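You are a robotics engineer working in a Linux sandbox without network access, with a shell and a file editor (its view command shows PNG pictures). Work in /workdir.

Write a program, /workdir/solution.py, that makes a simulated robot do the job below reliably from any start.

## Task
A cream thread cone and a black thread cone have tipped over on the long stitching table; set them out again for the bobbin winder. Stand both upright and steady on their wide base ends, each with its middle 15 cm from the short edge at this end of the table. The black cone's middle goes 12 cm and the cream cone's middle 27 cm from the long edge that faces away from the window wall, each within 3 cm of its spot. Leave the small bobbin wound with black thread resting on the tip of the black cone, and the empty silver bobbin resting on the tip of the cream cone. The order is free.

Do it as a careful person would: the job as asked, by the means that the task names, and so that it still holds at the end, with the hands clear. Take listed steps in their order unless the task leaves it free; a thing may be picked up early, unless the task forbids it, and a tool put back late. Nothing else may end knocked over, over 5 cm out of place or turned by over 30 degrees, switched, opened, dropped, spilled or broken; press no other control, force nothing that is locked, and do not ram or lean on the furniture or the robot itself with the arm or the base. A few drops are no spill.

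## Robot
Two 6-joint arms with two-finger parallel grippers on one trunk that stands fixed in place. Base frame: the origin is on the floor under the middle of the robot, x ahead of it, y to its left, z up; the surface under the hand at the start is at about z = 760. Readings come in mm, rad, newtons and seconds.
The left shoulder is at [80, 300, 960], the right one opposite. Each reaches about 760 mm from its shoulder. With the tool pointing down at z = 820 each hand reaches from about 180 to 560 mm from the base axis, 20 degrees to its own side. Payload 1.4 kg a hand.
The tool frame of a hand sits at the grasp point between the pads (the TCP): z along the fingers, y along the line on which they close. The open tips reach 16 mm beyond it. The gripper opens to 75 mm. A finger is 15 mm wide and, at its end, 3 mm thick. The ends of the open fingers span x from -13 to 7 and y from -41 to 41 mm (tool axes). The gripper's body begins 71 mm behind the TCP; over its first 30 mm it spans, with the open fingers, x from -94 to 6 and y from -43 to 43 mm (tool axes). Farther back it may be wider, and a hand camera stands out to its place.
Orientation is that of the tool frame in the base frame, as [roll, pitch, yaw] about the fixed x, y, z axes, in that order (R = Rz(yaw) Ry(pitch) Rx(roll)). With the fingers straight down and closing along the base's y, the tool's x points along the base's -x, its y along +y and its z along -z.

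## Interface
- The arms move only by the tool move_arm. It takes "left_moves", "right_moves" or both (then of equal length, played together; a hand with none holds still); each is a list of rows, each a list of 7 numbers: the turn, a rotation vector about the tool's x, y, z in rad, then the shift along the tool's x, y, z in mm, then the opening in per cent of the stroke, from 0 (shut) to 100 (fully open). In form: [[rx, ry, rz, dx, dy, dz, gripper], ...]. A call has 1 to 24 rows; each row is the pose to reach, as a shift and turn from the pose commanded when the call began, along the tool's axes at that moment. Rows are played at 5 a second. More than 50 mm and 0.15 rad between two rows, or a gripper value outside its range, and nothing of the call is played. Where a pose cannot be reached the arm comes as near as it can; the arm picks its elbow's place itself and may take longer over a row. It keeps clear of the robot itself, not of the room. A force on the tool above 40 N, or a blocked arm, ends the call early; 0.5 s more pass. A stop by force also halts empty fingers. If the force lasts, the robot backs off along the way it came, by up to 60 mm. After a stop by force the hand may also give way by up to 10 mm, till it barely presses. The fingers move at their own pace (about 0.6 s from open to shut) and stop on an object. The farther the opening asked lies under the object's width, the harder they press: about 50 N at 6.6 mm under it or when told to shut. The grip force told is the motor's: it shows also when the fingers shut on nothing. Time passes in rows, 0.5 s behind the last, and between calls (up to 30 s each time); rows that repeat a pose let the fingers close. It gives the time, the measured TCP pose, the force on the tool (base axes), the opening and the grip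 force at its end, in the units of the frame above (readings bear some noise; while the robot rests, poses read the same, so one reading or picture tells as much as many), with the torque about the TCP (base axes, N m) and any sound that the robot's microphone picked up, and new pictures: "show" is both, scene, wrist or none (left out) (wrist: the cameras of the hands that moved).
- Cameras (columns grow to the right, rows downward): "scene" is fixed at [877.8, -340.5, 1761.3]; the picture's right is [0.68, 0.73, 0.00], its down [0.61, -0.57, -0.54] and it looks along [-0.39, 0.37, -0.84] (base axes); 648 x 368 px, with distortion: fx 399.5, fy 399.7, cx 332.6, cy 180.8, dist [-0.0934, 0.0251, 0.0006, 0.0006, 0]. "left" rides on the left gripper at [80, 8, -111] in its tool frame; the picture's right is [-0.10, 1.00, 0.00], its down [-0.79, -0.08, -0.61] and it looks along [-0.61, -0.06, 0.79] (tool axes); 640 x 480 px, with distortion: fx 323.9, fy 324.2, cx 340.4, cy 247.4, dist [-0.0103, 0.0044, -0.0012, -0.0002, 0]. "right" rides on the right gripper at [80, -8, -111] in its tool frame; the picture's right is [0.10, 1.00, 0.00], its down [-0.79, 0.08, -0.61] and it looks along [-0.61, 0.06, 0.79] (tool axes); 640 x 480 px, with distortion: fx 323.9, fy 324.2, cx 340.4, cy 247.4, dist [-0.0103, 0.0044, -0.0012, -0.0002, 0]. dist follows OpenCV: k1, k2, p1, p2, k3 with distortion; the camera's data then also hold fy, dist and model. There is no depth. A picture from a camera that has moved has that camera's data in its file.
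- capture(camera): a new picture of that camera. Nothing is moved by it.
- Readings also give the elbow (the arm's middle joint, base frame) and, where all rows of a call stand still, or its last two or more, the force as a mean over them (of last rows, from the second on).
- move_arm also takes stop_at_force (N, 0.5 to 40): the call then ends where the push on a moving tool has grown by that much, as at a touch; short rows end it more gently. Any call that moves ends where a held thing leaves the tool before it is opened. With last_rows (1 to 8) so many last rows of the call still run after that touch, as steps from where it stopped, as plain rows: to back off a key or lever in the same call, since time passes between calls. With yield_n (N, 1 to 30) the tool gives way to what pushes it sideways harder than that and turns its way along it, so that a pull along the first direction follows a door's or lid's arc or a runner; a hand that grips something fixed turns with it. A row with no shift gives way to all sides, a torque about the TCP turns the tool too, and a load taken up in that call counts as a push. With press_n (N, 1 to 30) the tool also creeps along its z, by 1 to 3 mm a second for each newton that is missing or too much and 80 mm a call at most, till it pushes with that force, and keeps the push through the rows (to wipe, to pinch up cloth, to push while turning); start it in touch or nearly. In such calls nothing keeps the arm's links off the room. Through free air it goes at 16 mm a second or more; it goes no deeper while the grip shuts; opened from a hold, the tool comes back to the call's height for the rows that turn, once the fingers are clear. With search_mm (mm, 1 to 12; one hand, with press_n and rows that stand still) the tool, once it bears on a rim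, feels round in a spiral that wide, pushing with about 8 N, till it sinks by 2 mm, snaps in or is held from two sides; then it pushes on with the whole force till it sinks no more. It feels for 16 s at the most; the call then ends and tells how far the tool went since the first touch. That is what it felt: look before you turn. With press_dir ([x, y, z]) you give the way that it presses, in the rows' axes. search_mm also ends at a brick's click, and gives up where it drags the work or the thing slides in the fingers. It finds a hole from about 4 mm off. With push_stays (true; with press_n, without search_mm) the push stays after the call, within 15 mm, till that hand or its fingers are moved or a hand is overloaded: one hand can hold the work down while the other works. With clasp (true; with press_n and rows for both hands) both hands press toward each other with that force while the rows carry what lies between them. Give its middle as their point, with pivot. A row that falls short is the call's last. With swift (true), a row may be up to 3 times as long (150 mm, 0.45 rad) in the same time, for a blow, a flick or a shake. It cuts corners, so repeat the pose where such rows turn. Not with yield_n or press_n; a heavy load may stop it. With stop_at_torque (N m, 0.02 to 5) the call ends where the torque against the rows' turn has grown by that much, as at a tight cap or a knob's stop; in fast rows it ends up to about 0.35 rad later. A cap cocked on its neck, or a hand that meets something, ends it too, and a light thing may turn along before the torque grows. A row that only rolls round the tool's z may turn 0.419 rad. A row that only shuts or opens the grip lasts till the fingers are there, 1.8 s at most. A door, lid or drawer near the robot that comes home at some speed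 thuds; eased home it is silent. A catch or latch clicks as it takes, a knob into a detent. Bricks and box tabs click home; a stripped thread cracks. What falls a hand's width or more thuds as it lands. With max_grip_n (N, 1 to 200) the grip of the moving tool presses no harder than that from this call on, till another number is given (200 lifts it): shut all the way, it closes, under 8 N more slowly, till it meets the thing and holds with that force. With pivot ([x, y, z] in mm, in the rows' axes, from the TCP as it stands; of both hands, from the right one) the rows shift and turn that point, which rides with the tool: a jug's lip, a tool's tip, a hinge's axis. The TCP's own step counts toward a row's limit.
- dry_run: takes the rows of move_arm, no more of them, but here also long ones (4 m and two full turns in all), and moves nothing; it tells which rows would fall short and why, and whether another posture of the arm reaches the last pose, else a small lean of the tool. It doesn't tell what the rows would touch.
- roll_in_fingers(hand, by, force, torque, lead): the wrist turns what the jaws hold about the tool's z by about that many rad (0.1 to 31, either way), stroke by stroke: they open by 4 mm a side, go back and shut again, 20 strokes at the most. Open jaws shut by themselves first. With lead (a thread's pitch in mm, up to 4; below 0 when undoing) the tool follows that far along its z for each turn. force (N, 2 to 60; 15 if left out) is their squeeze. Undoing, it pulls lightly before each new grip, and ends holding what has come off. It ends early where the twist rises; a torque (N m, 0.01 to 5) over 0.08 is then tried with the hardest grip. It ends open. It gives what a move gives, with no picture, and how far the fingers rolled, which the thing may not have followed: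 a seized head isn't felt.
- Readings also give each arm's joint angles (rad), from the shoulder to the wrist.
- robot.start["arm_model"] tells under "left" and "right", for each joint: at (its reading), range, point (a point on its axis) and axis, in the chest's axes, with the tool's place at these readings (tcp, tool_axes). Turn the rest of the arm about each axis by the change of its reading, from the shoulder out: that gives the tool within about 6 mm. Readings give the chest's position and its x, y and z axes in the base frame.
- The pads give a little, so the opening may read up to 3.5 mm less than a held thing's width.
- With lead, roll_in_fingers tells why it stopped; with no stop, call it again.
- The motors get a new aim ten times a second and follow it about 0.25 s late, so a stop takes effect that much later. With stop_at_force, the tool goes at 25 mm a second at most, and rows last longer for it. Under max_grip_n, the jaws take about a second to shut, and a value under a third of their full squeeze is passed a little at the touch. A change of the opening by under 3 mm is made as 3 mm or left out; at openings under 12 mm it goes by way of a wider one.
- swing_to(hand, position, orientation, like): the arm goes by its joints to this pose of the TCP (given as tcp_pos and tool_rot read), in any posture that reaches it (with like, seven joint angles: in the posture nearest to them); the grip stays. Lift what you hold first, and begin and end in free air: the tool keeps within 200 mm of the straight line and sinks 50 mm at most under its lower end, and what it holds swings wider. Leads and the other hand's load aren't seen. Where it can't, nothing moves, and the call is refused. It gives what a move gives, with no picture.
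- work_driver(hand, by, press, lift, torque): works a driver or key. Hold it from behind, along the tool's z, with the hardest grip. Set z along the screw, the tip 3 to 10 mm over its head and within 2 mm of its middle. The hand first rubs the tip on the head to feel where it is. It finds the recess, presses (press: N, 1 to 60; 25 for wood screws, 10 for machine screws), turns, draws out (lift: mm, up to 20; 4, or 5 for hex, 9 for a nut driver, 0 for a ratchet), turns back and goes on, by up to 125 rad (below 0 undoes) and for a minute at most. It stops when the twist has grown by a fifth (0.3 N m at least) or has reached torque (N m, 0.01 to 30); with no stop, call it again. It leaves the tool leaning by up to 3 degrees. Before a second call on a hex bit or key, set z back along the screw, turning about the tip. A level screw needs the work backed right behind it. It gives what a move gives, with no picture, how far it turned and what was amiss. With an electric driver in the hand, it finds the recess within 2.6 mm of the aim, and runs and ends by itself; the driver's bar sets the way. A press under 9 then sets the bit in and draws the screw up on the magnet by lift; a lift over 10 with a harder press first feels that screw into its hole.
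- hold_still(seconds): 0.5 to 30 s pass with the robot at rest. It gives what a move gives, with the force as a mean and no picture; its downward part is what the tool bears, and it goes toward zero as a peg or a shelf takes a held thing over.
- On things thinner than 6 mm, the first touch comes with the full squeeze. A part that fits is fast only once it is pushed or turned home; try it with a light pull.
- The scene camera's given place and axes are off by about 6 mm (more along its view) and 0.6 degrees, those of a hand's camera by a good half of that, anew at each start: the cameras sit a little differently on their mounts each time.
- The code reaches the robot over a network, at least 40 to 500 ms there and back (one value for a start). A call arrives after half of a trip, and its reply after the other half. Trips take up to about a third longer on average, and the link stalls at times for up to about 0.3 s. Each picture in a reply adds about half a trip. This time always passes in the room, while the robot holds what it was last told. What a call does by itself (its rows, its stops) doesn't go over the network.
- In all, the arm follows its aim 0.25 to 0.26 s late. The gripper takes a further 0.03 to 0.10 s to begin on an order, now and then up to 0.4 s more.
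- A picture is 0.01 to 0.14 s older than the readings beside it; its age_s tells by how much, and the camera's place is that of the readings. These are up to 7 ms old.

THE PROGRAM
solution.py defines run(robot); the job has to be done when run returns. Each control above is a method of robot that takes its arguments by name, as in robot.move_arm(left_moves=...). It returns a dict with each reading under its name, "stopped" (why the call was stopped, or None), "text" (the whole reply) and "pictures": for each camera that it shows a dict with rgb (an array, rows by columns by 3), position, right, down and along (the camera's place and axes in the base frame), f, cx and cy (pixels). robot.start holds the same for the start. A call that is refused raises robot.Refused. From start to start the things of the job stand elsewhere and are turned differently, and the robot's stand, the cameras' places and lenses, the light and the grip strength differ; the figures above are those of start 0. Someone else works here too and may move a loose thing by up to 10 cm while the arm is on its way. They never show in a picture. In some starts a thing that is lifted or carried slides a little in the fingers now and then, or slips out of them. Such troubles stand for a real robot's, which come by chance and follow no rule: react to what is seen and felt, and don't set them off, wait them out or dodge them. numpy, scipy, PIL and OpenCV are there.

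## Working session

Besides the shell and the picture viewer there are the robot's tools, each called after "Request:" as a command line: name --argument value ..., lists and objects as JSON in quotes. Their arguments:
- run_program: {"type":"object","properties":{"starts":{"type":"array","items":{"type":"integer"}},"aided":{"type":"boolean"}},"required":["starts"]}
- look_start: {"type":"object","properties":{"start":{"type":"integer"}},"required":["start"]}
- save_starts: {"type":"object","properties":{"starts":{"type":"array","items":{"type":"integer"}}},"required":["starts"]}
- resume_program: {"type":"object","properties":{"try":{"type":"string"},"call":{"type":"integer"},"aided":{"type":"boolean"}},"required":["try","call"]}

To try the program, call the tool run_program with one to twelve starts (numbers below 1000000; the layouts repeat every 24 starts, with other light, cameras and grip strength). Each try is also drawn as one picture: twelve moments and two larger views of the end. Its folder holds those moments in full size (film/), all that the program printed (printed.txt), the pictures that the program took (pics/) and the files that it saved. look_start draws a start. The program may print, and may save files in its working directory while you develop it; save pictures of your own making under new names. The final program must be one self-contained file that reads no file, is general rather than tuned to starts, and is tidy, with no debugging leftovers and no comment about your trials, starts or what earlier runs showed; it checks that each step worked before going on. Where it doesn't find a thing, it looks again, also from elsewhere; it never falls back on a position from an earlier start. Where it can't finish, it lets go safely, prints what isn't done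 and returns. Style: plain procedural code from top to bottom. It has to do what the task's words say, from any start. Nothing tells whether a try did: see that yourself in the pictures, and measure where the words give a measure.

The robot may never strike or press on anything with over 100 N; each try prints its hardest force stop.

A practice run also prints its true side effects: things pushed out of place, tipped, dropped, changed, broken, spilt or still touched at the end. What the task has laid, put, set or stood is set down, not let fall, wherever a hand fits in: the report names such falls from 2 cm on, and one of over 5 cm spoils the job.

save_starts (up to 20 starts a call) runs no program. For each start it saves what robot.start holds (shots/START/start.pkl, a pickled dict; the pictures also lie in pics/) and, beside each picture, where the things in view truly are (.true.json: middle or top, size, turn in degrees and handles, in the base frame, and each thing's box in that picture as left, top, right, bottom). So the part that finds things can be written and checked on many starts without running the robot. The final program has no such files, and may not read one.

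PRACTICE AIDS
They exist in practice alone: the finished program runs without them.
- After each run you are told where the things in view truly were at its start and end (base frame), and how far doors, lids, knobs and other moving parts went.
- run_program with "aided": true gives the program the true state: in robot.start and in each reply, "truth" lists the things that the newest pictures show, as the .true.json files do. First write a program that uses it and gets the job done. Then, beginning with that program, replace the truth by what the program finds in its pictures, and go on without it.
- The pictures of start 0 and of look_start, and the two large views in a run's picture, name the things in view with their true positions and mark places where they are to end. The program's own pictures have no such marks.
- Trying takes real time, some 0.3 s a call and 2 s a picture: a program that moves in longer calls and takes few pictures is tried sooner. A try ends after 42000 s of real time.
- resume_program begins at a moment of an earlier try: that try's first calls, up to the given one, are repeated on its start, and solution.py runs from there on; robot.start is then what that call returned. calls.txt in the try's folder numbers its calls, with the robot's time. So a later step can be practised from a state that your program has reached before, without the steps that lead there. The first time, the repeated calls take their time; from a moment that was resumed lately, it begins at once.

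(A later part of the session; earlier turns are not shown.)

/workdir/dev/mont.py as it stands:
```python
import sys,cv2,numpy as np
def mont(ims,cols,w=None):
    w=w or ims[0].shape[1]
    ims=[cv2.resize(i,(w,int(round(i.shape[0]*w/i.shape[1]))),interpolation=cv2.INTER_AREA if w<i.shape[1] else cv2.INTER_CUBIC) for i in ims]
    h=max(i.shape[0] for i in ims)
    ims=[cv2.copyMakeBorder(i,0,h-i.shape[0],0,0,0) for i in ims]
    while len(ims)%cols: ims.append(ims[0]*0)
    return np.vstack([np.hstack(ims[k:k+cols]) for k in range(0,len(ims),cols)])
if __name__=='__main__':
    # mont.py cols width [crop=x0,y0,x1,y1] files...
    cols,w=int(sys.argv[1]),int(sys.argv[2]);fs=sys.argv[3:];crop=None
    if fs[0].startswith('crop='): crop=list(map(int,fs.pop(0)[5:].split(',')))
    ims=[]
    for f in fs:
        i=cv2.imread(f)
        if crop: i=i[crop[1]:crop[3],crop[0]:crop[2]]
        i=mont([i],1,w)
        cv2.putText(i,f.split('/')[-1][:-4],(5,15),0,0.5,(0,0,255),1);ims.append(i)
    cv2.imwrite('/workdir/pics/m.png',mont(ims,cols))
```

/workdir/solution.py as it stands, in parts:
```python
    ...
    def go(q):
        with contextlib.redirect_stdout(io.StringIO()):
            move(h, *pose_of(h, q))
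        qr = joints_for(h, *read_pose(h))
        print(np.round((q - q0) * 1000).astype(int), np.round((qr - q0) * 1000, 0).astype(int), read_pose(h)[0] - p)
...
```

```bash
cd /workdir; paste <(cut -c1-6 runs/006_start3/printed.txt) <(cut -d']' -f2- runs/006_start3/printed.txt | cut -c1-60) <(cut -d']' -f2- runs/00*_start12/printed.txt| cut -c1-60) | head -24
```

```text
[0 0 0	 [ 0 -1  3 10 -6 -3] [-3.4 -0.6 -0.6]	 [ -5   1  10   3 -12  -6] [-3.2 -2.  -3.1]
[ 5  5	 [ 1 -2  4  8 -5  2] [-3.4 -0.2 -0.5]	 [ 0  2  1  7 -2  1] [-2.1 -0.7 -1.3]
[ 10  	 [ 8 -1  0 10  4  3] [-3.4  1.2  0. ]	 [ 6  2 -6 11  6  5] [-1.5  1.   0.6]
[ 15  	 [11  5 -9 15  8 11] [-2.9  2.5  0.1]	 [ 9  3 -7 11  7  7] [-1.8  1.9  0.7]
[ 20  	 [15  7 -9 16  8 14] [-3.6  3.6 -0.5]	 [17  7 -8 12 15 16] [-3.   3.7 -0.7]
[ 25  	 [ 22  16 -18  22  17  15] [-3.8  5.2 -1.6]	 [ 20   9 -10  15  18  21] [-3.6  4.6 -0.7]
[ 30  	 [ 27  20 -19  24  23  25] [-4.6  6.2 -2.5]	 [ 24  22 -26  29  21  19] [-3.4  5.7 -1.4]
[ 32  	 [ 26  19 -19  24  20  24] [-4.5  6.2 -2.3]	 [ 27  22 -25  28  26  27] [-3.8  6.2 -1.8]
[ 34  	 [ 30  23 -23  27  24  27] [-4.9  7.5 -2.6]	 [ 29  24 -25  27  26  28] [-3.9  6.9 -2.4]
[ 36  	 [ 32  25 -24  28  24  30] [-5.2  8.  -3.3]	 [ 30  26 -27  28  26  31] [-4.1  7.4 -2.8]
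[ 38  	 [ 35  29 -29  31  29  36] [-5.   8.7 -3.3]	 [ 32  28 -31  33  30  29] [-4.3  7.7 -2.5]
[ 30  	 [ 33  27 -28  27  31  38] [-4.   8.4 -2.9]	 [ 29  28 -31  31  28  28] [-3.2  6.9 -2.5]
[ 20  	 [ 24  28 -27  25  22  23] [-2.7  6.1 -3.6]	 [ 21  28 -26  23  20  23] [-1.8  5.4 -3.6]
[ 15  	 [ 21  25 -20  17  23  19] [-1.9  4.5 -4.2]	 [ 17  27 -25  22  19  21] [-1.3  4.  -3.5]
[ 10  	 [ 11  23 -16  16  11  15] [-1.7  2.7 -4.4]	 [ 11  22 -17  15  12  10] [-0.9  2.6 -3.8]
[ 5  5	 [ 6 14 -9 10  7 12] [-1.2  1.4 -2.9]	 [ 11  22 -17  15  12  10] [-0.9  2.5 -3.8]
[0 0 0	 [ 3 10 -3  2  1  4] [-0.6  0.8 -2.9]	 [  4  16 -11   8   5   6] [ 0.1  1.1 -2.9]
[-5 -5	 [ 0  9 -3  1  1  1] [ 0.2 -0.1 -2.5]	 [-4 13 -7  4 -2 -5] [ 1.1 -1.1 -2.7]
[-10 -	 [-7  3  4 -8 -2 -1] [ 1.5 -1.8 -2.1]	 [-9  7 -3  2 -8 -7] [ 1.1 -2.1 -1.7]
[-12 -	 [-7  2  5 -8 -2 -1] [ 1.3 -1.9 -2.1]	 [-9  7 -2  2 -8 -7] [ 1.1 -2.2 -1.8]
[-14 -	 [-11  -8  15 -18  -8 -11] [ 1.6 -2.8 -0.8]	 [-11   0   7  -7  -8  -9] [ 1.  -3.  -1.9]
[ 30  	 [ 24  15 -17  23  21  26] [-4.5  5.5 -1.3]	 [ 26  17 -19  24  26  26] [-3.8  5.5 -1.4]
[-30 -	 [-27 -21  30 -30 -27 -25] [ 2.4 -6.4  0.2]	 [-26 -13  24 -23 -24 -27] [ 2.6 -7.  -1.3]
[0 0 0	 [ -2 -14  17  -8  -1  -2] [-1.8 -1.7  0.8]	 [ -6 -10  11  -5  -8  -3] [-0.8 -1.8  1. ]
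```

```bash
cd /workdir
cat > dev/v0.py <<'EOF'
import numpy as np,cv2,pickle,json,sys
sys.path.insert(0,'/workdir/dev')
from mont import mont
np.set_printoptions(precision=1,suppress=True,linewidth=200)
def project(c,P):
    d=(np.asarray(P,float)-c['position'])@np.array([c['right'],c['down'],c['along']]).T
    x,y=d[...,0]/d[...,2],d[...,1]/d[...,2];r=x*x+y*y;k1,k2,p1,p2,k3=c['dist'];s=1+r*(k1+r*(k2+r*k3))
    return np.stack([c['cx']+c['f']*(x*s+2*p1*x*y+p2*(r+2*x*x)),c['cy']+c['fy']*(y*s+p1*(r+2*y*y)+2*p2*x*y)],-1)
def load(s):
    d=pickle.load(open(f'/workdir/shots/{s}/start.pkl','rb'));t=json.load(open(f'/workdir/shots/{s}/pics/000_scene.true.json'))['things']
    b=t[1]['centre'];corner=np.array([250+50*round((b[0]-634)/50),150+50*round((b[1]-65)/50)],float)
    return d,t,corner
EOF
python3 - <<'EOF'
import sys;sys.path.insert(0,'/workdir/dev')
from v0 import *
out=[]
for z in (760,):
  acc=[]
  for s in range(40):
    d,t,c=load(s);cam=d['pictures']['scene']
    X,Y=np.meshgrid(np.arange(-100,700.),np.arange(100,-700.,-1))
    uv=project(cam,np.stack([X+c[0],Y+c[1],X*0+z],-1)).astype(np.float32)
    acc.append(cv2.remap(cam['rgb'][...,::-1],uv[...,0],uv[...,1],1))
  im=np.mean(acc,0).astype(np.uint8)
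  out.append(im)
acc=[]
for s in range(40):
    d,t,c=load(s);cam=d['pictures']['scene']
    if cam['position'][1]<50: continue
    X,Z=np.meshgrid(np.arange(-100,700.),np.arange(1460,660.,-1))
    uv=project(cam,np.stack([X+c[0],X*0+c[1]-515,Z],-1)).astype(np.float32)
    acc.append(cv2.remap(cam['rgb'][...,::-1],uv[...,0],uv[...,1],1))
out.append(np.mean(acc,0).astype(np.uint8))
for im in out:
    im[::100,::4]=(0,0,255);im[::4,::100]=(0,0,255)
cv2.imwrite('/workdir/pics/m.png',np.hstack(out))
EOF
```

```text
(no output)
```

View /workdir/pics/m.png

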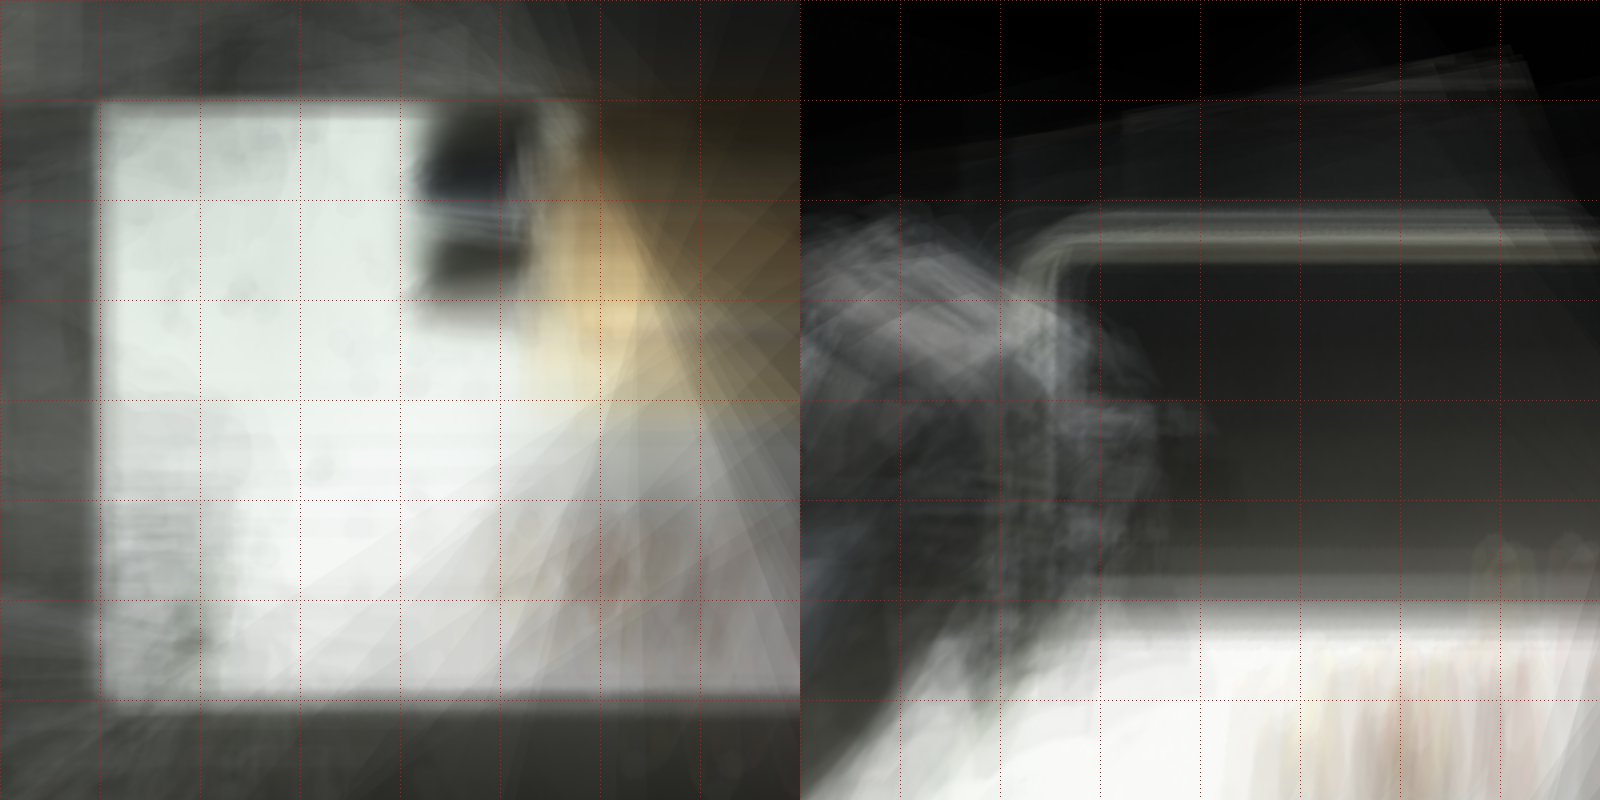

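```bash
cd /workdir; python3 - <<'EOF'
import sys;sys.path.insert(0,'/workdir/dev')
from v0 import *
out=[]
def avg(camname,z,sel=lambda c:True):
  acc=[];w=[]
  for s in range(40):
    d,t,c=load(s);cam=d['pictures'][camname]
    if not sel(cam): continue
    X,Y=np.meshgrid(np.arange(0,200.,.5),np.arange(-400,-600.,-.5))
    uv=project(cam,np.stack([X+c[0],Y+c[1],X*0+z],-1)).astype(np.float32)
    acc.append(cv2.remap(cam['rgb'][...,::-1],uv[...,0],uv[...,1],1));w.append(acc[-1].max(2,keepdims=True)>0)
  return (np.sum(acc,0)/(np.sum(w,0)+1e-6)).astype(np.uint8)
out=[avg('right',760),avg('right',900),avg('scene',1100,lambda c:c['position'][1]<100),avg('scene',1210)]
for im in out:
    im[::100,::4]=(0,0,255);im[::4,::100]=(0,0,255)
cv2.imwrite('/workdir/pics/m.png',np.hstack(out))
EOF
```

```text
(no output)
```

View /workdir/pics/m.png

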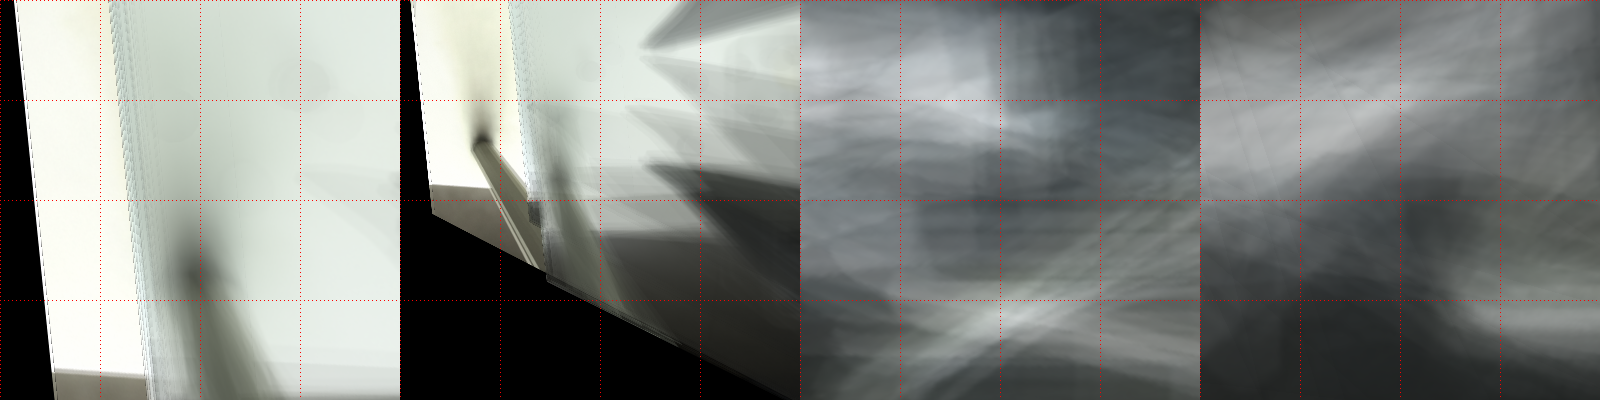

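```bash
cd /workdir
cat > dev/p0_head.py <<'EOF'
"""Stand two tipped thread cones on their spots and rest a bobbin on the tip of each.

Lengths are in mm and angles in rad, in the robot's base frame unless said otherwise.
"""
from types import SimpleNamespace

import cv2
import numpy as np
from scipy import ndimage
from scipy.spatial.distance import cdist
from scipy.spatial.transform import Rotation

UP = np.array([0.0, 0.0, 1.0])
TABLE_Z = 760.0
TABLE_WIDTH = 600.0

# Places on the table: distance from the short edge, distance from the long edge away from the window.
SPOTS = {"black": (150.0, 120.0), "cream": (150.0, 270.0)}
RAIL_POST = (100.0, 557.0)
RAIL_HEIGHT = 450.0
BOBBIN_OF = {"black": "wound", "cream": "empty"}

# Outlines of the round things: (height above the middle, radius), from the foot to the top.
CONE = np.array([(-62.5, 32.7), (-58.5, 32.7), (-58.5, 29.7), (42.5, 20.8), (48.5, 9.9), (62.5, 9.9)])
BOBBINS = {
    "wound": np.array([(-5.5, 11.9), (-4.3, 11.9), (-4.3, 10.5), (4.3, 10.5), (4.3, 11.9), (5.5, 11.9)]),
    "empty": np.array([(-6.0, 12.9), (-4.8, 12.9), (-4.8, 4.0), (4.8, 4.0), (4.8, 12.9), (6.0, 12.9)]),
}
LYING_TILT = np.radians(96.0)
LYING_HEIGHT = 27.0

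SIDE = {"left": 1.0, "right": -1.0}
STROKE = 75.0
JOINT_LOW = np.array([-1.6, -0.9, 0.42, -1.48, -1.3, -1.98])
JOINT_HIGH = np.array([1.6, 2.0, 2.85, 1.48, 1.3, 1.98])
JOINT_FRICTION = np.array([0.004, 0.011, 0.009, 0.005, 0.007, 0.005])


class Setback(Exception):
    """A step did not work; the robot has to look again before it goes on."""

EOF
cat > dev/p1_motion.py <<'EOF'

# ---------------------------------------------------------------- geometry of the arms

def unit(v):
    return v / np.maximum(np.linalg.norm(v, axis=-1, keepdims=True), 1e-9)


def turn(axis, angle):
    """The rotation about the x, y or z axis."""
    i, j = {"x": (1, 2), "y": (2, 0), "z": (0, 1)}[axis]
    matrix = np.eye(3)
    matrix[i, i] = matrix[j, j] = np.cos(angle)
    matrix[j, i] = np.sin(angle)
    matrix[i, j] = -matrix[j, i]
    return matrix


def tool_axes(heading, lean):
    """Fingers down, their tips leaning towards the heading; the jaws close along a level line."""
    return turn("z", heading) @ turn("y", np.pi - lean)


def arm_foot(hand):
    return np.array([60.0, 300.0 * SIDE[hand], 960.0])


def bearing(hand, place):
    return np.arctan2(place[1] - arm_foot(hand)[1], place[0] - arm_foot(hand)[0])


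def arm_points(hand, q):
    """Shoulder, elbow, end of the forearm, wrist motor and TCP, and the tool's axes, at these joint angles."""
    swing = turn("z", q[0])
    pitch = swing @ turn("y", q[1] + q[2] + q[3])
    axes = pitch @ turn("x", q[4]) @ turn("z", q[5])
    shoulder = arm_foot(hand) + swing @ [20.0, 0.0, 0.0]
    elbow = shoulder + swing @ turn("y", q[1]) @ [0.0, 0.0, 264.0]
    forearm = elbow + swing @ turn("y", q[1] + q[2]) @ [-60.0, 0.0, 245.0]
    wrist = forearm + pitch @ [0.0, 0.0, 74.0]
    return shoulder, elbow, forearm, wrist + pitch @ [-55.0, 0.0, 0.0], wrist + axes @ [44.0, 0.0, 166.3], axes


def pose_at(hand, q):
    return arm_points(hand, q)[-2:]


def joints_for(hand, place, axes):
    """Joint angles for a pose of the tool; a pose that is too far gives the stretched arm."""
    wrist = place - axes @ [44.0, 0.0, 166.3] - arm_foot(hand)
    swing = np.arctan2(wrist[1], wrist[0])
    rest = turn("z", -swing) @ axes
    pitch = np.arctan2(rest[0, 2], rest[2, 2]) % (2 * np.pi)
    out = np.hypot(wrist[0], wrist[1]) - 20.0 - 74.0 * np.sin(pitch)
    up = wrist[2] - 74.0 * np.cos(pitch)
    upper, fore = 264.0, np.hypot(60.0, 245.0)
    bend = np.arccos(np.clip((out ** 2 + up ** 2 - upper ** 2 - fore ** 2) / (2 * upper * fore), -1, 1))
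    shoulder = np.arctan2(out, up) - np.arctan2(fore * np.sin(bend), upper + fore * np.cos(bend))
    elbow = bend + np.arctan2(60.0, 245.0)
    return np.array([swing, shoulder, elbow, pitch - shoulder - elbow,
                     -np.arcsin(np.clip(rest[1, 2], -1, 1)), np.arctan2(rest[1, 0], rest[1, 1])])


def in_range(q, spare=0.0):
    return bool(np.all(q >= JOINT_LOW + spare) and np.all(q <= JOINT_HIGH - spare))


# ---------------------------------------------------------------- clearance; every body is a set of balls (x, y, z, r)

FINGER_BALLS = np.array([(4, 1.5, 13, 3), (-6, 1.5, 13, 3), (1, 3, -4, 6), (-14, 3, -4, 6), (-4, 8, -27, 11),
                         (-28, 8, -29, 11), (-9, 14, -54, 16), (-44, 14, -58, 16), (-78, 14, -64, 16)])
HAND_BALLS = np.array([(-20, 22, -86, 27), (-20, -22, -86, 27), (-68, 22, -86, 27), (-68, -22, -86, 27),
                       (-44, 0, -125, 34), (-44, 0, -166, 36), (10, 0, -111, 12), (45, 0, -111, 14),
                       (84, 0, -114, 23)])


def balls(centres, radius):
    centres = np.atleast_2d(centres)
    return np.column_stack([centres, np.broadcast_to(radius, len(centres))])


def thing_balls(thing):
    if thing.shape is CONE:
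        return balls(thing.centre + np.outer([-50, -25, 5, 32, 53], thing.axis), [34, 30, 27, 24, 13])
    return balls(thing.centre, 13.5)


def hand_balls(place, axes, opening):
    finger = FINGER_BALLS + [0, opening / 2, 0, 0]
    parts = np.vstack([finger, finger * [1, -1, 1, 1], HAND_BALLS])
    return balls(place + parts[:, :3] @ axes.T, parts[:, 3])


def arm_balls(hand, q, opening):
    shoulder, elbow, forearm, motor, place, axes = arm_points(hand, q)
    links = np.vstack([np.linspace(shoulder, elbow, 6), np.linspace(elbow, forearm, 8)[1:], motor])
    return np.vstack([hand_balls(place, axes, opening), balls(links, 42.0)])


def gap(some, others):
    if len(others) == 0:
        return np.inf
    return (cdist(some[:, :3], others[:, :3]) - some[:, 3:] - others[:, 3]).min()


def placed(thing, place, axes):
    """A thing given in the tool's frame, as it lies in the base frame."""
    return SimpleNamespace(shape=thing.shape, centre=place + axes @ thing.centre, axis=axes @ thing.axis)


def in_tool(thing, place, axes):
    return placed(thing, -axes.T @ place, axes.T)


def lowest(thing):
    slope = np.hypot(thing.axis[0], thing.axis[1])
    return thing.centre[2] + np.min(thing.shape[:, 0] * thing.axis[2] - thing.shape[:, 1] * slope)


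def on_table(job, along, across, height=0.0):
    return job.corner + np.stack(np.broadcast_arrays(along, across, height), -1) @ job.table_axes


def table_margin(job, places):
    """How far inside the table's edges these places lie."""
    along, across, _ = np.moveaxis((places - job.corner) @ job.table_axes.T, -1, 0)
    return np.minimum(along, np.minimum(across, TABLE_WIDTH - across))


def obstacles(job, hand, but=()):
    """All that this arm has to keep off: the other arm, the clutter and the things of the job."""
    other = "left" if hand == "right" else "right"
    parts = [arm_balls(other, joints_for(other, *job.aim[other]), job.opening[other]), job.clutter]
    return np.vstack(parts + [thing_balls(t) for t in [*job.cones.values(), *job.bobbins]
                              if not any(t is b for b in but)])


def clearance(job, hand, q, opening, around, load=None):
    """The least distance of the arm and its load from the rail, the table and the balls around."""
    body = arm_balls(hand, q, opening)
    fingers, links = 2 * len(FINGER_BALLS), 2 * len(FINGER_BALLS) + len(HAND_BALLS)
    over_table = np.min(body[fingers:, 2] - body[fingers:, 3]) - TABLE_Z
    if load is not None:
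        around_load = gap(thing_balls(placed(load, *pose_at(hand, q))), np.vstack([around, job.rail]))
        over_table = min(over_table, around_load)
    return min(over_table, gap(body, around), gap(body[:links], job.rail), gap(body[links:], job.rail) - 22.0)


def room_at(job, hand, place, axes, opening, around, load=None, rises=(0.0,)):
    """The least clearance at a pose and at some heights above it; -inf where the arm does not reach."""
    postures = [joints_for(hand, place + rise * UP, axes) for rise in rises]
    if not all(in_range(q, 0.04) for q in postures):
        return -np.inf
    return min(clearance(job, hand, q, opening, around, load) for q in postures)


# ---------------------------------------------------------------- moving

def read_pose(job, hand):
    return (np.array(job.reply[hand + "_tcp_pos"]),
            Rotation.from_euler("xyz", job.reply[hand + "_tool_rot"]).as_matrix())


def take_new_aim(job, hand):
    """After a call that ended early the commanded pose is unknown: command the present one afresh."""
    place, axes = read_pose(job, hand)
    job.aim[hand] = (place, axes)
    try:
        job.reply = job.robot.swing_to(hand=hand, position=place.tolist(), orientation=job.reply[hand + "_tool_rot"])
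    except job.robot.Refused:
        job.reply = job.robot.hold_still(seconds=0.5)


def follow(job, hand, poses, pace=30.0, **options):
    """Move the tool through these poses, by at most pace mm a row."""
    steps = [job.aim[hand]]
    for place, axes in poses:
        start, start_axes = steps[-1]
        spin = Rotation.from_matrix(start_axes.T @ axes).as_rotvec()
        count = int(max(np.linalg.norm(place - start) / pace, np.linalg.norm(spin) / 0.13)) + 1
        steps += [(start + (place - start) * share, start_axes @ Rotation.from_rotvec(spin * share).as_matrix())
                  for share in np.arange(1, count + 1) / count]
    for first in range(1, len(steps), 24):
        start, start_axes = job.aim[hand]
        part = steps[first:first + 24]
        rows = [np.r_[Rotation.from_matrix(start_axes.T @ axes).as_rotvec(), start_axes.T @ (place - start),
                      100.0 * job.opening[hand] / STROKE].tolist() for place, axes in part]
        job.reply = job.robot.move_arm(**{hand + "_moves": rows}, **options)
        job.aim[hand] = part[-1]
        if job.reply["stopped"] or "out of reach" in job.reply["text"]:
            reason = job.reply["stopped"] or "out of reach"
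            take_new_aim(job, hand)
            raise Setback(f"the {hand} arm stopped: {reason}")


def against_friction(hand, q_from, q_to, lead=JOINT_FRICTION):
    """The command that brings the sticky joints from one posture right up to another."""
    return pose_at(hand, q_to + lead * np.clip((q_to - q_from) / 0.003, -1, 1))


def glide(job, hand, place, axes, pace=12.0, within=None):
    """A straight move; with `within` it is corrected till the reading is that near."""
    goal = joints_for(hand, place, axes)
    if not in_range(goal, -0.035):
        raise Setback(f"the {hand} arm does not reach")
    q = joints_for(hand, *read_pose(job, hand))
    follow(job, hand, [against_friction(hand, q, goal)], pace)
    for _ in range(4):
        if within is None or np.linalg.norm(read_pose(job, hand)[0] - place) < within:
            break
        q = joints_for(hand, *read_pose(job, hand))
        strain = (joints_for(hand, *job.aim[hand]) - q) * np.sign(goal - q)
        lead = np.clip(strain, 0.8 * JOINT_FRICTION, 2.0 * JOINT_FRICTION)
        follow(job, hand, [against_friction(hand, q, goal, lead)], pace)


def height_over_table(job, hand, q):
    place, axes = pose_at(hand, q)
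    body = hand_balls(place, axes, job.opening[hand])
    low = np.min(body[:, 2] - body[:, 3])
    if job.load[hand] is not None:
        low = min(low, lowest(placed(job.load[hand], place, axes)))
    return low - TABLE_Z


def route(job, hand, start, goal, around):
    """Postures from start to goal that keep clear, no higher over the table than is needed."""
    def room(q):
        return clearance(job, hand, q, job.opening[hand], around, job.load[hand])

    def at_height(q, height):
        for _ in range(3):
            radius = np.linalg.norm((pose_at(hand, q)[0] - arm_foot(hand))[:2])
            q = q - np.array([0, 1, 0, 0, 0, 0]) * (height - height_over_table(job, hand, q)) / radius
        return q

    def between(a, b):
        length = np.linalg.norm(pose_at(hand, a)[0] - pose_at(hand, b)[0])
        return list(np.linspace(a, b, int(max(length / 24.0, np.abs(a - b).max() / 0.11)) + 2)[1:])

    wanted = min(22.0, room(start) - 2.0, room(goal) - 2.0)
    ends = [height_over_table(job, hand, q) for q in (start, goal)]
    drawn_in = (start + goal) / 2 + [0, -0.4, 0.4, 0, 0, 0]
    tried = []
    for vias in ([start, goal], [start, np.clip(drawn_in, JOINT_LOW, JOINT_HIGH), goal]):
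        line = [start] + [q for a, b in zip(vias, vias[1:]) for q in between(a, b)]
        for level in (0.0, 45.0, 85.0, 120.0, 160.0, 200.0):
            heights = np.maximum(np.linspace(*ends, len(line)), level)
            middle = [at_height(q, height) for q, height in zip(line, heights)]
            path = between(start, middle[0])[:-1] + middle + between(middle[-1], goal)
            least = min(room(q) if in_range(q, -0.05) else -np.inf for q in path)
            if least >= wanted:
                return path
            tried.append((least, path))
    least, path = max(tried, key=lambda entry: entry[0])
    if least < min(wanted, 6.0) - 2.0:
        raise Setback(f"no clear way for the {hand} arm")
    return path


def travel(job, hand, place, axes, but=()):
    """Bring the tool to a pose in free air, round or over what is in the way."""
    goal = joints_for(hand, place, axes)
    if not in_range(goal):
        raise Setback(f"the {hand} arm does not reach")
    start = np.clip(joints_for(hand, *job.aim[hand]), JOINT_LOW - 0.04, JOINT_HIGH + 0.04)
    path = route(job, hand, start, goal, obstacles(job, hand, but))
    last = against_friction(hand, path[max(len(path) - 4, 0)], goal)
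    follow(job, hand, [pose_at(hand, q) for q in path[:-1]] + [last], pace=40.0)


def set_fingers(job, hand, opening, **options):
    job.opening[hand] = opening
    follow(job, hand, [job.aim[hand]] * 2, **options)


def relax(job, hand):
    """Command the pose that the tool has, so that it neither presses nor springs when it lets go."""
    follow(job, hand, [read_pose(job, hand)])


def touch_down(job, hand, place, axes):
    """Lower the tool to a pose and a little beyond; the soft arm stays behind where it touches."""
    for depth in (7.0, 14.0, 22.0):
        glide(job, hand, place - depth * UP, axes, pace=6.0)
        if read_pose(job, hand)[0][2] > place[2] - depth + 3.5:
            return
    raise Setback("nothing was there to bear on")


def rise(job, hand, height):
    """Go straight up, as far towards this height as the arm reaches."""
    place, axes = read_pose(job, hand)
    while height > 5.0 and not in_range(joints_for(hand, place + height * UP, axes), -0.03):
        height -= 5.0
    glide(job, hand, place + height * UP, axes)


def park(job, hand):
    """Draw the arm back out of the scene camera's view of the table."""
    place = np.array([250.0, 300.0 * SIDE[hand], 940.0])
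    place[1] = max(place[1], job.rail[0, 1] + 140.0)
    if np.linalg.norm(job.aim[hand][0] - place) > 20.0:
        travel(job, hand, place, tool_axes(bearing(hand, place), 0.0))

EOF
cat > dev/dbg.py <<'EOF'

import pickle, time
np.set_printoptions(precision=1, suppress=True, linewidth=220)
_D = SimpleNamespace(n=0, job=None)


def log(*a):
    with open("log.txt", "a") as f:
        print(f"[{_D.job.reply['time_s']:.0f}]" if _D.job else "", *a, file=f)


def snap(job, cam, tag=""):
    r = {**job.reply, **job.robot.capture(camera=cam)}
    pickle.dump(r, open(f"snap{_D.n:03d}_{cam}_{tag}.pkl", "wb"))
    _D.n += 1
    return r


_follow = follow


def follow(job, hand, poses, pace=30.0, **o):
    _D.job = job
    try:
        _follow(job, hand, poses, pace, **o)
    finally:
        r = job.reply
        ex = {a: b for a, b in r.items() if not a.startswith(("left_", "right_", "chest", "left joints", "right joints")) and a not in ("pictures", "truth", "text", "taken", "time_s", "stopped")}
        p, R = read_pose(job, hand)
        log("   mv", hand, len(poses), "at", p, "defl", p - job.aim[hand][0], "F", r[hand + "_force"], "op", r[hand + "_opening"], r[hand + "_grasp_force"], ("EXTRA", ex) if ex else "")
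EOF
cat > dev/e4.py <<'EOF'

def truth(job, name, near):
    r = snap(job, "scene")
    t = sorted([x for x in r["truth"] if x["name"] == name], key=lambda x: np.linalg.norm(np.array(x["centre"][:2]) - near[:2]))[0]
    log("TRUE", t["name"], t["centre"], t["yaw"], t["tilt"])
    return np.array(t["centre"])


def run(robot):
    d = np.radians
    job = SimpleNamespace(robot=robot, reply=robot.start, opening={h: STROKE for h in SIDE}, load={h: None for h in SIDE}, clutter=np.zeros((0, 4)))
    _D.job = job
    job.aim = {h: read_pose(job, h) for h in SIDE}
    T = robot.start["truth"]
    b = T[1]["centre"]
    job.corner = np.array([250 + 50 * round((b[0] - 634) / 50), 150 + 50 * round((b[1] - 65) / 50), 760.0])
    job.table_axes = np.diag([1.0, -1, 1])
    job.rail = balls(np.vstack([on_table(job, *RAIL_POST, np.arange(0, 450, 20.0)), on_table(job, np.arange(100, 600, 25.0), RAIL_POST[1], 450)]), 25)
    ax = np.array([-np.sin(d(96)), 0, np.cos(d(96))])
    job.cones = {n: SimpleNamespace(shape=CONE, centre=np.array(T[i]["centre"]), axis=ax) for i, n in enumerate(("cream", "black"))}
    job.bobbins = [SimpleNamespace(shape=BOBBINS[k], centre=np.array([t for t in T if t["name"] == n][0]["centre"]), axis=UP, name=n) for k, n in (("empty", "empty bobbin"), ("wound", "bobbin"))]
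    for h in SIDE:
        park(job, h)
    snap(job, "scene", "parked")
    for name, h in (("cream", "right"), ("black", "left")):
        cone = job.cones[name]
        g = cone.centre + ax * 14 + 3 * UP
        R = tool_axes(0, d(45))
        v = g + [-70, 30 * SIDE[h], 130]
        travel(job, h, v, tool_axes(bearing(h, v), d(25))); snap(job, h, "view")
        cone.centre = truth(job, "thread cone", cone.centre); g = cone.centre + ax * 14 + 3 * UP
        travel(job, h, g + [-40, 0, 65], R); snap(job, h, "hover")
        glide(job, h, g + [0, 0, 25], R)
        glide(job, h, g, R, within=3); snap(job, h, "at")
        set_fingers(job, h, 0, max_grip_n=40)
        job.load[h] = in_tool(cone, g, R)
        del job.cones[name]
        rise(job, h, 30); snap(job, h, "held")
        truth(job, "thread cone", cone.centre)
        spot = on_table(job, *SPOTS[name], 62.5)
        best = max(((room_at(job, h, spot - tool_axes(d(y), d(-51)) @ job.load[h].centre, tool_axes(d(y), d(-51)), 75, obstacles(job, h), job.load[h], (0, 30, 70)), y) for y in range(-180, 180, 5)), key=lambda e: (min(e[0], 30), e[1] * SIDE[h] > 0, -abs(e[1])))
        log("best", best)
        R = tool_axes(d(best[1]), d(-51)); p = spot - R @ job.load[h].centre
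        travel(job, h, p + 28 * UP, R); snap(job, h, "heldup")
        log("expected", placed(job.load[h], *read_pose(job, h)).centre)
        truth(job, "thread cone", spot)
        touch_down(job, h, p, R)
        truth(job, "thread cone", spot)
        relax(job, h)
        set_fingers(job, h, 75); job.load[h] = None
        rise(job, h, 75); snap(job, h, "stood")
        job.cones[name] = SimpleNamespace(shape=CONE, centre=truth(job, "thread cone", spot), axis=UP)
        park(job, h)
    for bob, name, h in zip(list(job.bobbins), ("cream", "black"), ("right", "left")):
        bob.centre = truth(job, bob.name, bob.centre)
        set_fingers(job, h, 48)
        off = np.array([0, 0, 10.5])
        lean = d(15)
        best = max(((room_at(job, h, bob.centre - tool_axes(d(y), lean) @ off, tool_axes(d(y), lean), 48, obstacles(job, h, [bob]), None, (0, 30, 70)), y) for y in range(-180, 180, 5)), key=lambda e: (min(e[0], 30), -abs(d(e[1]) - bearing(h, bob.centre))))
        log("best", best)
        R = tool_axes(d(best[1]), lean); p = bob.centre - R @ off
        travel(job, h, p + 45 * UP, R); snap(job, h, "bhover")
        glide(job, h, p + 18 * UP, R, within=2); snap(job, h, "blow")
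        touch_down(job, h, p, R); snap(job, h, "btouch")
        relax(job, h); snap(job, h, "brelax")
        set_fingers(job, h, 0, max_grip_n=20); snap(job, h, "bshut")
        truth(job, bob.name, bob.centre)
        job.load[h] = in_tool(bob, p, R); job.bobbins.remove(bob) if job.bobbins[0] is bob else job.bobbins.pop()
        rise(job, h, 30); snap(job, h, "bheld")
        log("expected", placed(job.load[h], *read_pose(job, h)).centre)
        truth(job, bob.name, bob.centre)
        top = job.cones[name].centre + (63 + 6) * UP
        for y in (-50, 50, 0):
            R = tool_axes(bearing(h, top) + d(y), lean + d(5) * (y != 0)); p = top - R @ off
            try:
                travel(job, h, p + 35 * UP, R); snap(job, h, "thover")
            except Setback as e:
                log(e); continue
            log("expected", placed(job.load[h], *read_pose(job, h)).centre)
            c = truth(job, bob.name, top)
        p = read_pose(job, h)[0] + top - c
        glide(job, h, p + 10 * UP, R, within=1.5); snap(job, h, "tlow")
        c = truth(job, bob.name, top)
        p = read_pose(job, h)[0] + top - c
        touch_down(job, h, p, R); snap(job, h, "ttouch")
        truth(job, bob.name, top)
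        relax(job, h)
        set_fingers(job, h, 50); job.load[h] = None
        truth(job, bob.name, top)
        rise(job, h, 40); snap(job, h, "tdone")
        bob.centre = truth(job, bob.name, top); job.bobbins.insert(0, bob)
        park(job, h)
    snap(job, "scene", "end")
EOF
cat dev/p0_head.py dev/p1_motion.py dev/dbg.py dev/e4.py > solution.py
```

```text
(no output)
```

Request:
run_program --starts '[3]' --aided true

```text
start 3: the program ran to its end; ended at 165 s after 137 calls; force stops 0; side effects: none; picture: runs/007_start3/film.png
truly, at the start (base frame, mm): thread cone middle [633.0, -50.0, 787.0], turned -90.0 degrees; thread cone middle [634.0, 65.0, 787.0], turned -90.0 degrees; empty bobbin middle [519.0, -267.0, 766.0], turned -122.0 degrees; bobbin middle [280.0, 125.0, 765.0], turned -97.0 degrees; thread cone middle [744.0, -290.0, 822.0], turned 29.0 degrees; thread cone middle [824.0, -290.0, 822.0], turned 12.0 degrees
truly, at the end (base frame, mm): thread cone middle [396.0, -117.0, 822.0], turned -131.0 degrees; third stitching row table top top [2450.0, -150.0, 760.0], turned -180.0 degrees; thread cone middle [401.0, 39.0, 822.0], turned -22.0 degrees; empty bobbin middle [396.0, -116.0, 891.0], turned -99.0 degrees; bobbin middle [402.0, 41.0, 890.0], turned -94.0 degrees
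```

```bash
cd /workdir; cat $(ls -d runs/*_start3 | tail -1)/log.txt | sed 's/  */ /g' | cut -c1-150
```

```text
[2] mv left 9 at [250.1 300.5 941.2] defl [3.6 0.1 1. ] F [3.1, 0.4, 1.1] op 75.0 0.1 
[5] mv right 9 at [ 250. -268.2 940.9] defl [ 3.5 -0.7 0.6] F [3.6, -0.4, 0.0] op 75.0 0.1 
[9] mv right 17 at [547.6 -79.1 918.8] defl [-2.9 -2.3 2.8] F [-9.9, -4.5, -2.5] op 75.0 0.0 
[9] TRUE thread cone [633.0, -50.0, 787.0] -90.0 96
[12] mv right 9 at [576.7 -51. 849.1] defl [-1.4 -2. -8.1] F [6.6, 5.0, -1.5] op 75.0 0.1 
[15] mv right 1 at [615.5 -53. 812.6] defl [-4.1 -1.6 3.1] F [-7.8, -3.7, 1.3] op 75.0 0.0 
[16] mv right 1 at [620.1 -48. 793.6] defl [ 0.1 -0.5 7.9] F [-4.3, -2.7, 2.3] op 75.0 0.0 
[17] mv right 1 at [618.5 -51.2 786.6] defl [ 2.1 1.7 10. ] F [-3.4, -1.2, 1.8] op 75.0 0.0 
[19] mv right 2 at [618.2 -52.2 785.6] defl [1.8 0.7 9. ] F [-3.9, -1.4, 1.6] op 50.8 33.9 
[21] mv right 1 at [609.1 -56.4 799.1] defl [-11.8 -5.6 -25.7] F [0.3, 0.1, -3.2] op 50.8 33.7 
[21] TRUE thread cone [624.0, -54.0, 798.0] -90.0 93
[21] best (np.float64(46.29836200093405), -60)
[27] mv right 13 at [ 399.6 -125.1 857.5] defl [ 0.8 -1.6 -3.3] F [5.0, 0.1, -1.8] op 50.8 33.9 
[27] expected [ 398.1 -122.8 843.8]
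[27] TRUE thread cone [393.0, -120.0, 836.0] -130.0 3
[30] mv right 1 at [ 399.5 -123. 843.2] defl [ 1. -0.8 18.3] F [-2.5, -1.3, 5.6] op 50.8 33.4 
[30] TRUE thread cone [394.0, -118.0, 824.0] -131.0 2
[31] mv right 1 at [ 399.5 -123. 844. ] defl [0. 0. 0.8] F [4.4, -0.4, -0.7] op 50.8 33.3 
[32] mv right 2 at [ 399.3 -123.2 843.8] defl [-0.2 -0.2 0.6] F [3.9, 0.6, -0.7] op 75.0 0.1 
[34] mv right 1 at [ 399.4 -123.7 918.8] defl [-1.6 -0.7 -5.4] F [-1.8, 0.0, -2.3] op 75.0 0.0 
[34] TRUE thread cone [396.0, -117.0, 822.0] -131.0 0
[40] mv right 11 at [ 249.5 -266.9 940.8] defl [0.5 0.9 1. ] F [4.3, 1.1, 2.2] op 75.0 0.0 
[44] mv left 18 at [551.2 92.2 920.1] defl [-0.4 0.4 4.1] F [-0.1, -0.5, 0.2] op 75.0 0.0 
[44] TRUE thread cone [634.0, 65.0, 787.0] -90.0 96
[47] mv left 9 at [578.7 64.8 849.4] defl [-0.4 0.8 -7.8] F [6.8, -2.6, -0.2] op 75.0 0.0 
[49] mv left 1 at [621.4 64.1 816.2] defl [-1.1 -1.4 5.4] F [-4.3, 2.3, -0.2] op 75.0 0.2 
[51] mv left 1 at [619.3 64.5 788.4] defl [ 2.5 -2. 9. ] F [2.0, -1.6, 1.0] op 75.0 0.2 
[53] mv left 2 at [619.6 64.5 786.8] defl [ 2.8 -2. 7.4] F [-2.8, 1.7, 1.7] op 51.1 34.3 
[54] mv left 1 at [608.7 68.6 797.6] defl [-13.6 5.5 -28.3] F [-0.4, 0.2, -3.8] op 51.1 33.9 
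[54] TRUE thread cone [623.0, 70.0, 794.0] -90.0 92
[54] best (np.float64(50.46204286140903), 55)
[60] mv left 13 at [399.2 34.7 856.3] defl [-0.2 0.5 -3.6] F [3.5, 0.0, -1.5] op 51.1 34.0 
[60] expected [397.4 32.6 842.6]
[60] TRUE thread cone [400.0, 37.0, 835.0] -22.0 5
[63] mv left 1 at [400.8 33.6 843.9] defl [ 1.7 0.5 19.7] F [-2.5, 2.2, 5.5] op 51.1 33.7 
[63] TRUE thread cone [403.0, 37.0, 824.0] -21.0 3
[64] mv left 1 at [400.9 33.9 845.1] defl [0.1 0.3 1.2] F [0.2, 0.2, -0.2] op 51.1 34.3 
[66] mv left 2 at [401. 33.9 845.1] defl [0.2 0.3 1.2] F [0.5, -0.3, -0.4] op 75.0 0.1 
[68] mv left 1 at [401.3 33.8 918.3] defl [-1.1 0.3 -8. ] F [0.3, 0.2, -1.4] op 75.0 0.1 
[68] TRUE thread cone [402.0, 40.0, 822.0] -22.0 0
[72] mv left 15 at [248.8 301.2 940.4] defl [-0.1 -0.9 0.6] F [2.1, -0.9, 0.9] op 75.0 0.0 
[72] TRUE empty bobbin [519.0, -267.0, 766.0] -122.0 0
[74] mv right 2 at [ 249.1 -267.7 940.3] defl [0.1 0.1 0.5] F [0.4, 1.0, -0.2] op 48.3 0.0 
[74] best (np.float64(38.590916918162634), 5)
[78] mv right 15 at [ 517. -267.3 822.9] defl [-2. 1. 4.2] F [-4.5, -0.1, 0.2] op 48.3 0.1 
[79] mv right 1 at [ 515.7 -266.7 794.8] defl [3.2 0.4 7.6] F [0.3, 0.5, 0.4] op 48.3 0.0 
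[81] mv right 1 at [ 515.4 -266.8 774.2] defl [ 3.3 1.9 11.9] F [-4.9, 0.1, 6.3] op 48.1 0.1 
[82] mv right 1 at [ 515.3 -266.1 774.7] defl [-0.1 0.7 0.5] F [-1.1, 0.4, 0.5] op 48.1 0.1 
[86] mv right 2 at [ 515.4 -266.6 774.7] defl [0. 0.2 0.5] F [0.1, 0.0, 0.2] op 24.8 17.1 
[86] TRUE empty bobbin [519.0, -265.0, 766.0] -123.0 0
[88] mv right 1 at [ 515.5 -266.7 803.5] defl [-3.4 -0.4 -8.2] F [-4.9, 0.2, -1.1] op 24.8 17.1 
[88] expected [ 518.2 -266.5 793.4]
[88] TRUE empty bobbin [519.0, -265.0, 795.0] -123.0 0
[92] mv right 17 at [ 391.7 -116.2 935.7] defl [ 2. 0.7 -1.6] F [4.9, 2.5, 0.7] op 24.8 16.9 
[92] expected [ 395. -117.5 925.8]
[92] TRUE empty bobbin [395.0, -114.0, 927.0] -150.0 4
[98] mv right 19 at [ 394.6 -120.9 935.4] defl [-1.9 -0.5 0.9] F [1.4, 1.1, 0.8] op 24.8 17.3 
[98] expected [ 395.3 -117.4 925.5]
[98] TRUE empty bobbin [392.0, -112.0, 928.0] -50.0 5
[101] mv right 11 at [ 392.5 -118.7 935. ] defl [-3.8 -2.5 0.3] F [-3.6, -2.9, -1.4] op 24.8 16.7 
[101] expected [ 394.9 -117.4 924.9]
[101] TRUE empty bobbin [394.0, -113.0, 926.0] -100.0 0
[103] mv right 1 at [ 392.3 -123.6 908.5] defl [-0.6 0.6 4.7] F [0.1, 0.6, 2.1] op 24.8 17.0 
[104] mv right 1 at [ 392.3 -123.7 906.8] defl [-2.6 -0.8 1. ] F [-2.9, -2.1, -0.5] op 24.8 17.5 
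[105] mv right 1 at [ 395.2 -122.3 912.4] defl [-1.8 -0.9 -1.7] F [-3.2, -1.3, -1.9] op 24.8 17.1 
[106] mv right 1 at [ 393. -123.3 908. ] defl [-0.4 -0.1 -0.2] F [-3.3, -2.7, -1.3] op 24.8 16.9 
[107] mv right 1 at [ 393.6 -122.7 909.9] defl [-2.2 -0. -1.9] F [-3.6, -2.1, -2.2] op 24.8 17.2 
[107] TRUE empty bobbin [395.0, -116.0, 901.0] -100.0 0
[109] mv right 1 at [ 395.1 -123.3 899. ] defl [ 2.3 2.2 12.3] F [0.6, 1.1, 6.3] op 24.8 17.1 
[109] TRUE empty bobbin [396.0, -116.0, 891.0] -99.0 0
[110] mv right 1 at [ 395. -123.3 899.3] defl [-0.1 0. 0.3] F [-2.3, 0.0, -0.4] op 24.8 17.7 
[112] mv right 2 at [ 394.9 -123. 899.4] defl [-0.2 0.3 0.4] F [-0.1, -0.9, -0.8] op 49.9 0.1 
[112] TRUE empty bobbin [396.0, -116.0, 891.0] -99.0 0
[113] mv right 1 at [ 394.2 -122.8 939.4] defl [-1.9 -0.4 -6.3] F [-1.3, -0.4, -2.1] op 49.9 0.0 
[113] TRUE empty bobbin [396.0, -116.0, 891.0] -99.0 0
[117] mv right 11 at [ 249.6 -267.5 940. ] defl [ 2.9 0.8 -0.3] F [-0.7, 0.5, -1.0] op 49.9 0.1 
[117] TRUE bobbin [280.0, 125.0, 765.0] -97.0 0
[119] mv left 2 at [248. 302.4 940.3] defl [-0.9 0.3 0.5] F [0.1, -1.0, 0.8] op 48.3 0.1 
[119] best (np.float64(55.341417075561225), -40)
[122] mv left 11 at [275.7 128.4 817.5] defl [2.2 0.8 2. ] F [0.1, 1.4, 1.7] op 48.3 0.0 
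[123] mv left 1 at [276. 128. 790.6] defl [ 1.4 -1.7 1.9] F [0.0, 0.3, 1.5] op 48.3 0.0 
[124] mv left 1 at [276.9 127.8 791.5] defl [-4.3 3.1 -5.3] F [-2.0, 1.4, -2.2] op 48.3 0.1 
[125] mv left 1 at [279. 125.8 794. ] defl [-1.8 1.5 -3.5] F [1.7, 0.1, -1.3] op 48.3 0.0 
[128] mv left 1 at [278.4 125.9 778.3] defl [ 4.3 -3.9 14.4] F [-2.9, 2.8, 15.2] op 48.1 0.1 
[129] mv left 1 at [279.1 126.4 779.4] defl [0.7 0.5 1.1] F [0.7, -1.1, 1.2] op 48.3 0.0 
[132] mv left 2 at [278.6 125.7 779.5] defl [ 0.2 -0.2 1.2] F [-0.1, 0.5, 1.0] op 23.0 16.9 
[132] TRUE bobbin [285.0, 131.0, 766.0] -96.0 0
[134] mv left 1 at [279.8 125.7 810. ] defl [-2. 2.5 -4.2] F [-0.4, -1.3, -2.9] op 23.0 16.8 
[134] expected [281.9 123.9 799.9]
[134] TRUE bobbin [285.0, 131.0, 796.0] -96.0 0
[139] mv left 17 at [401.7 44.6 936.7] defl [-1.3 1. 2.9] F [-6.9, 4.9, -2.3] op 23.0 16.3 
[139] expected [401.9 41. 926.9]
[139] TRUE bobbin [402.0, 46.0, 922.0] -144.0 4
[144] mv left 18 at [398.8 38.7 935.4] defl [ 1. -0.3 0.4] F [2.5, -1.2, 2.2] op 23.0 16.9 
[144] expected [402.3 39.5 925.5]
[144] TRUE bobbin [405.0, 46.0, 922.0] -44.0 7
[147] mv left 11 at [400.5 41.3 935.9] defl [-2.4 1. 1.7] F [-5.4, 4.2, -2.2] op 23.0 16.7 
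[147] expected [402.7 39.7 925.8]
[147] TRUE bobbin [403.0, 44.0, 922.0] -94.0 1
[149] mv left 1 at [399.1 39.3 914.9] defl [1.6 1.7 6.8] F [1.5, 0.2, 2.6] op 23.0 16.7 
[150] mv left 1 at [397.5 37.5 912. ] defl [-1. 3.1 1.6] F [-3.6, 4.5, -1.6] op 23.0 16.3 
[151] mv left 1 at [401.3 37.2 916.8] defl [-1.9 1.2 -5.3] F [-1.1, -0.2, -1.5] op 23.0 16.9 
[152] mv left 1 at [398.6 36.8 912. ] defl [ 0.4 -0.2 -2.6] F [-1.0, 0.6, -0.7] op 23.0 16.3 
[153] mv left 1 at [398.7 38.4 913.5] defl [-2.3 1.3 -6.9] F [4.5, -4.1, -1.0] op 23.0 16.5 
[153] TRUE bobbin [402.0, 42.0, 899.0] -94.0 1
[155] mv left 1 at [398. 36.5 904.4] defl [ 2. 0.2 12.7] F [-3.0, 2.6, 3.2] op 23.0 16.8 
[155] TRUE bobbin [402.0, 41.0, 891.0] -94.0 0
[157] mv left 1 at [398.8 37.4 904.8] defl [0.8 0.9 0.4] F [-3.3, 3.4, -1.6] op 23.0 16.9 
[158] mv left 2 at [398.5 37.1 905. ] defl [0.5 0.6 0.6] F [-0.8, 0.3, -0.7] op 50.1 0.0 
[158] TRUE bobbin [402.0, 41.0, 890.0] -94.0 0
[160] mv left 1 at [398.3 37.9 945.8] defl [-1. 1.4 -6.1] F [5.3, -5.0, 0.7] op 50.1 0.0 
[160] TRUE bobbin [402.0, 41.0, 890.0] -94.0 0
[164] mv left 15 at [248.9 299.6 940. ] defl [ 2.4 -1.1 -0.2] F [1.0, -1.2, -0.9] op 50.1 0.1 
```

```bash
cd /workdir
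python3 - <<'EOF'
s=open('/workdir/dev/p1_motion.py').read()
s=s.replace("lead = np.clip(strain, 0.8 * JOINT_FRICTION, 2.0 * JOINT_FRICTION)","lead = np.clip(strain, 0.4 * JOINT_FRICTION, 2.0 * JOINT_FRICTION)")
open('/workdir/dev/p1_motion.py','w').write(s)
EOF
cat dev/p0_head.py dev/p1_motion.py dev/dbg.py dev/e4.py > solution.py
```

```text
(no output)
```

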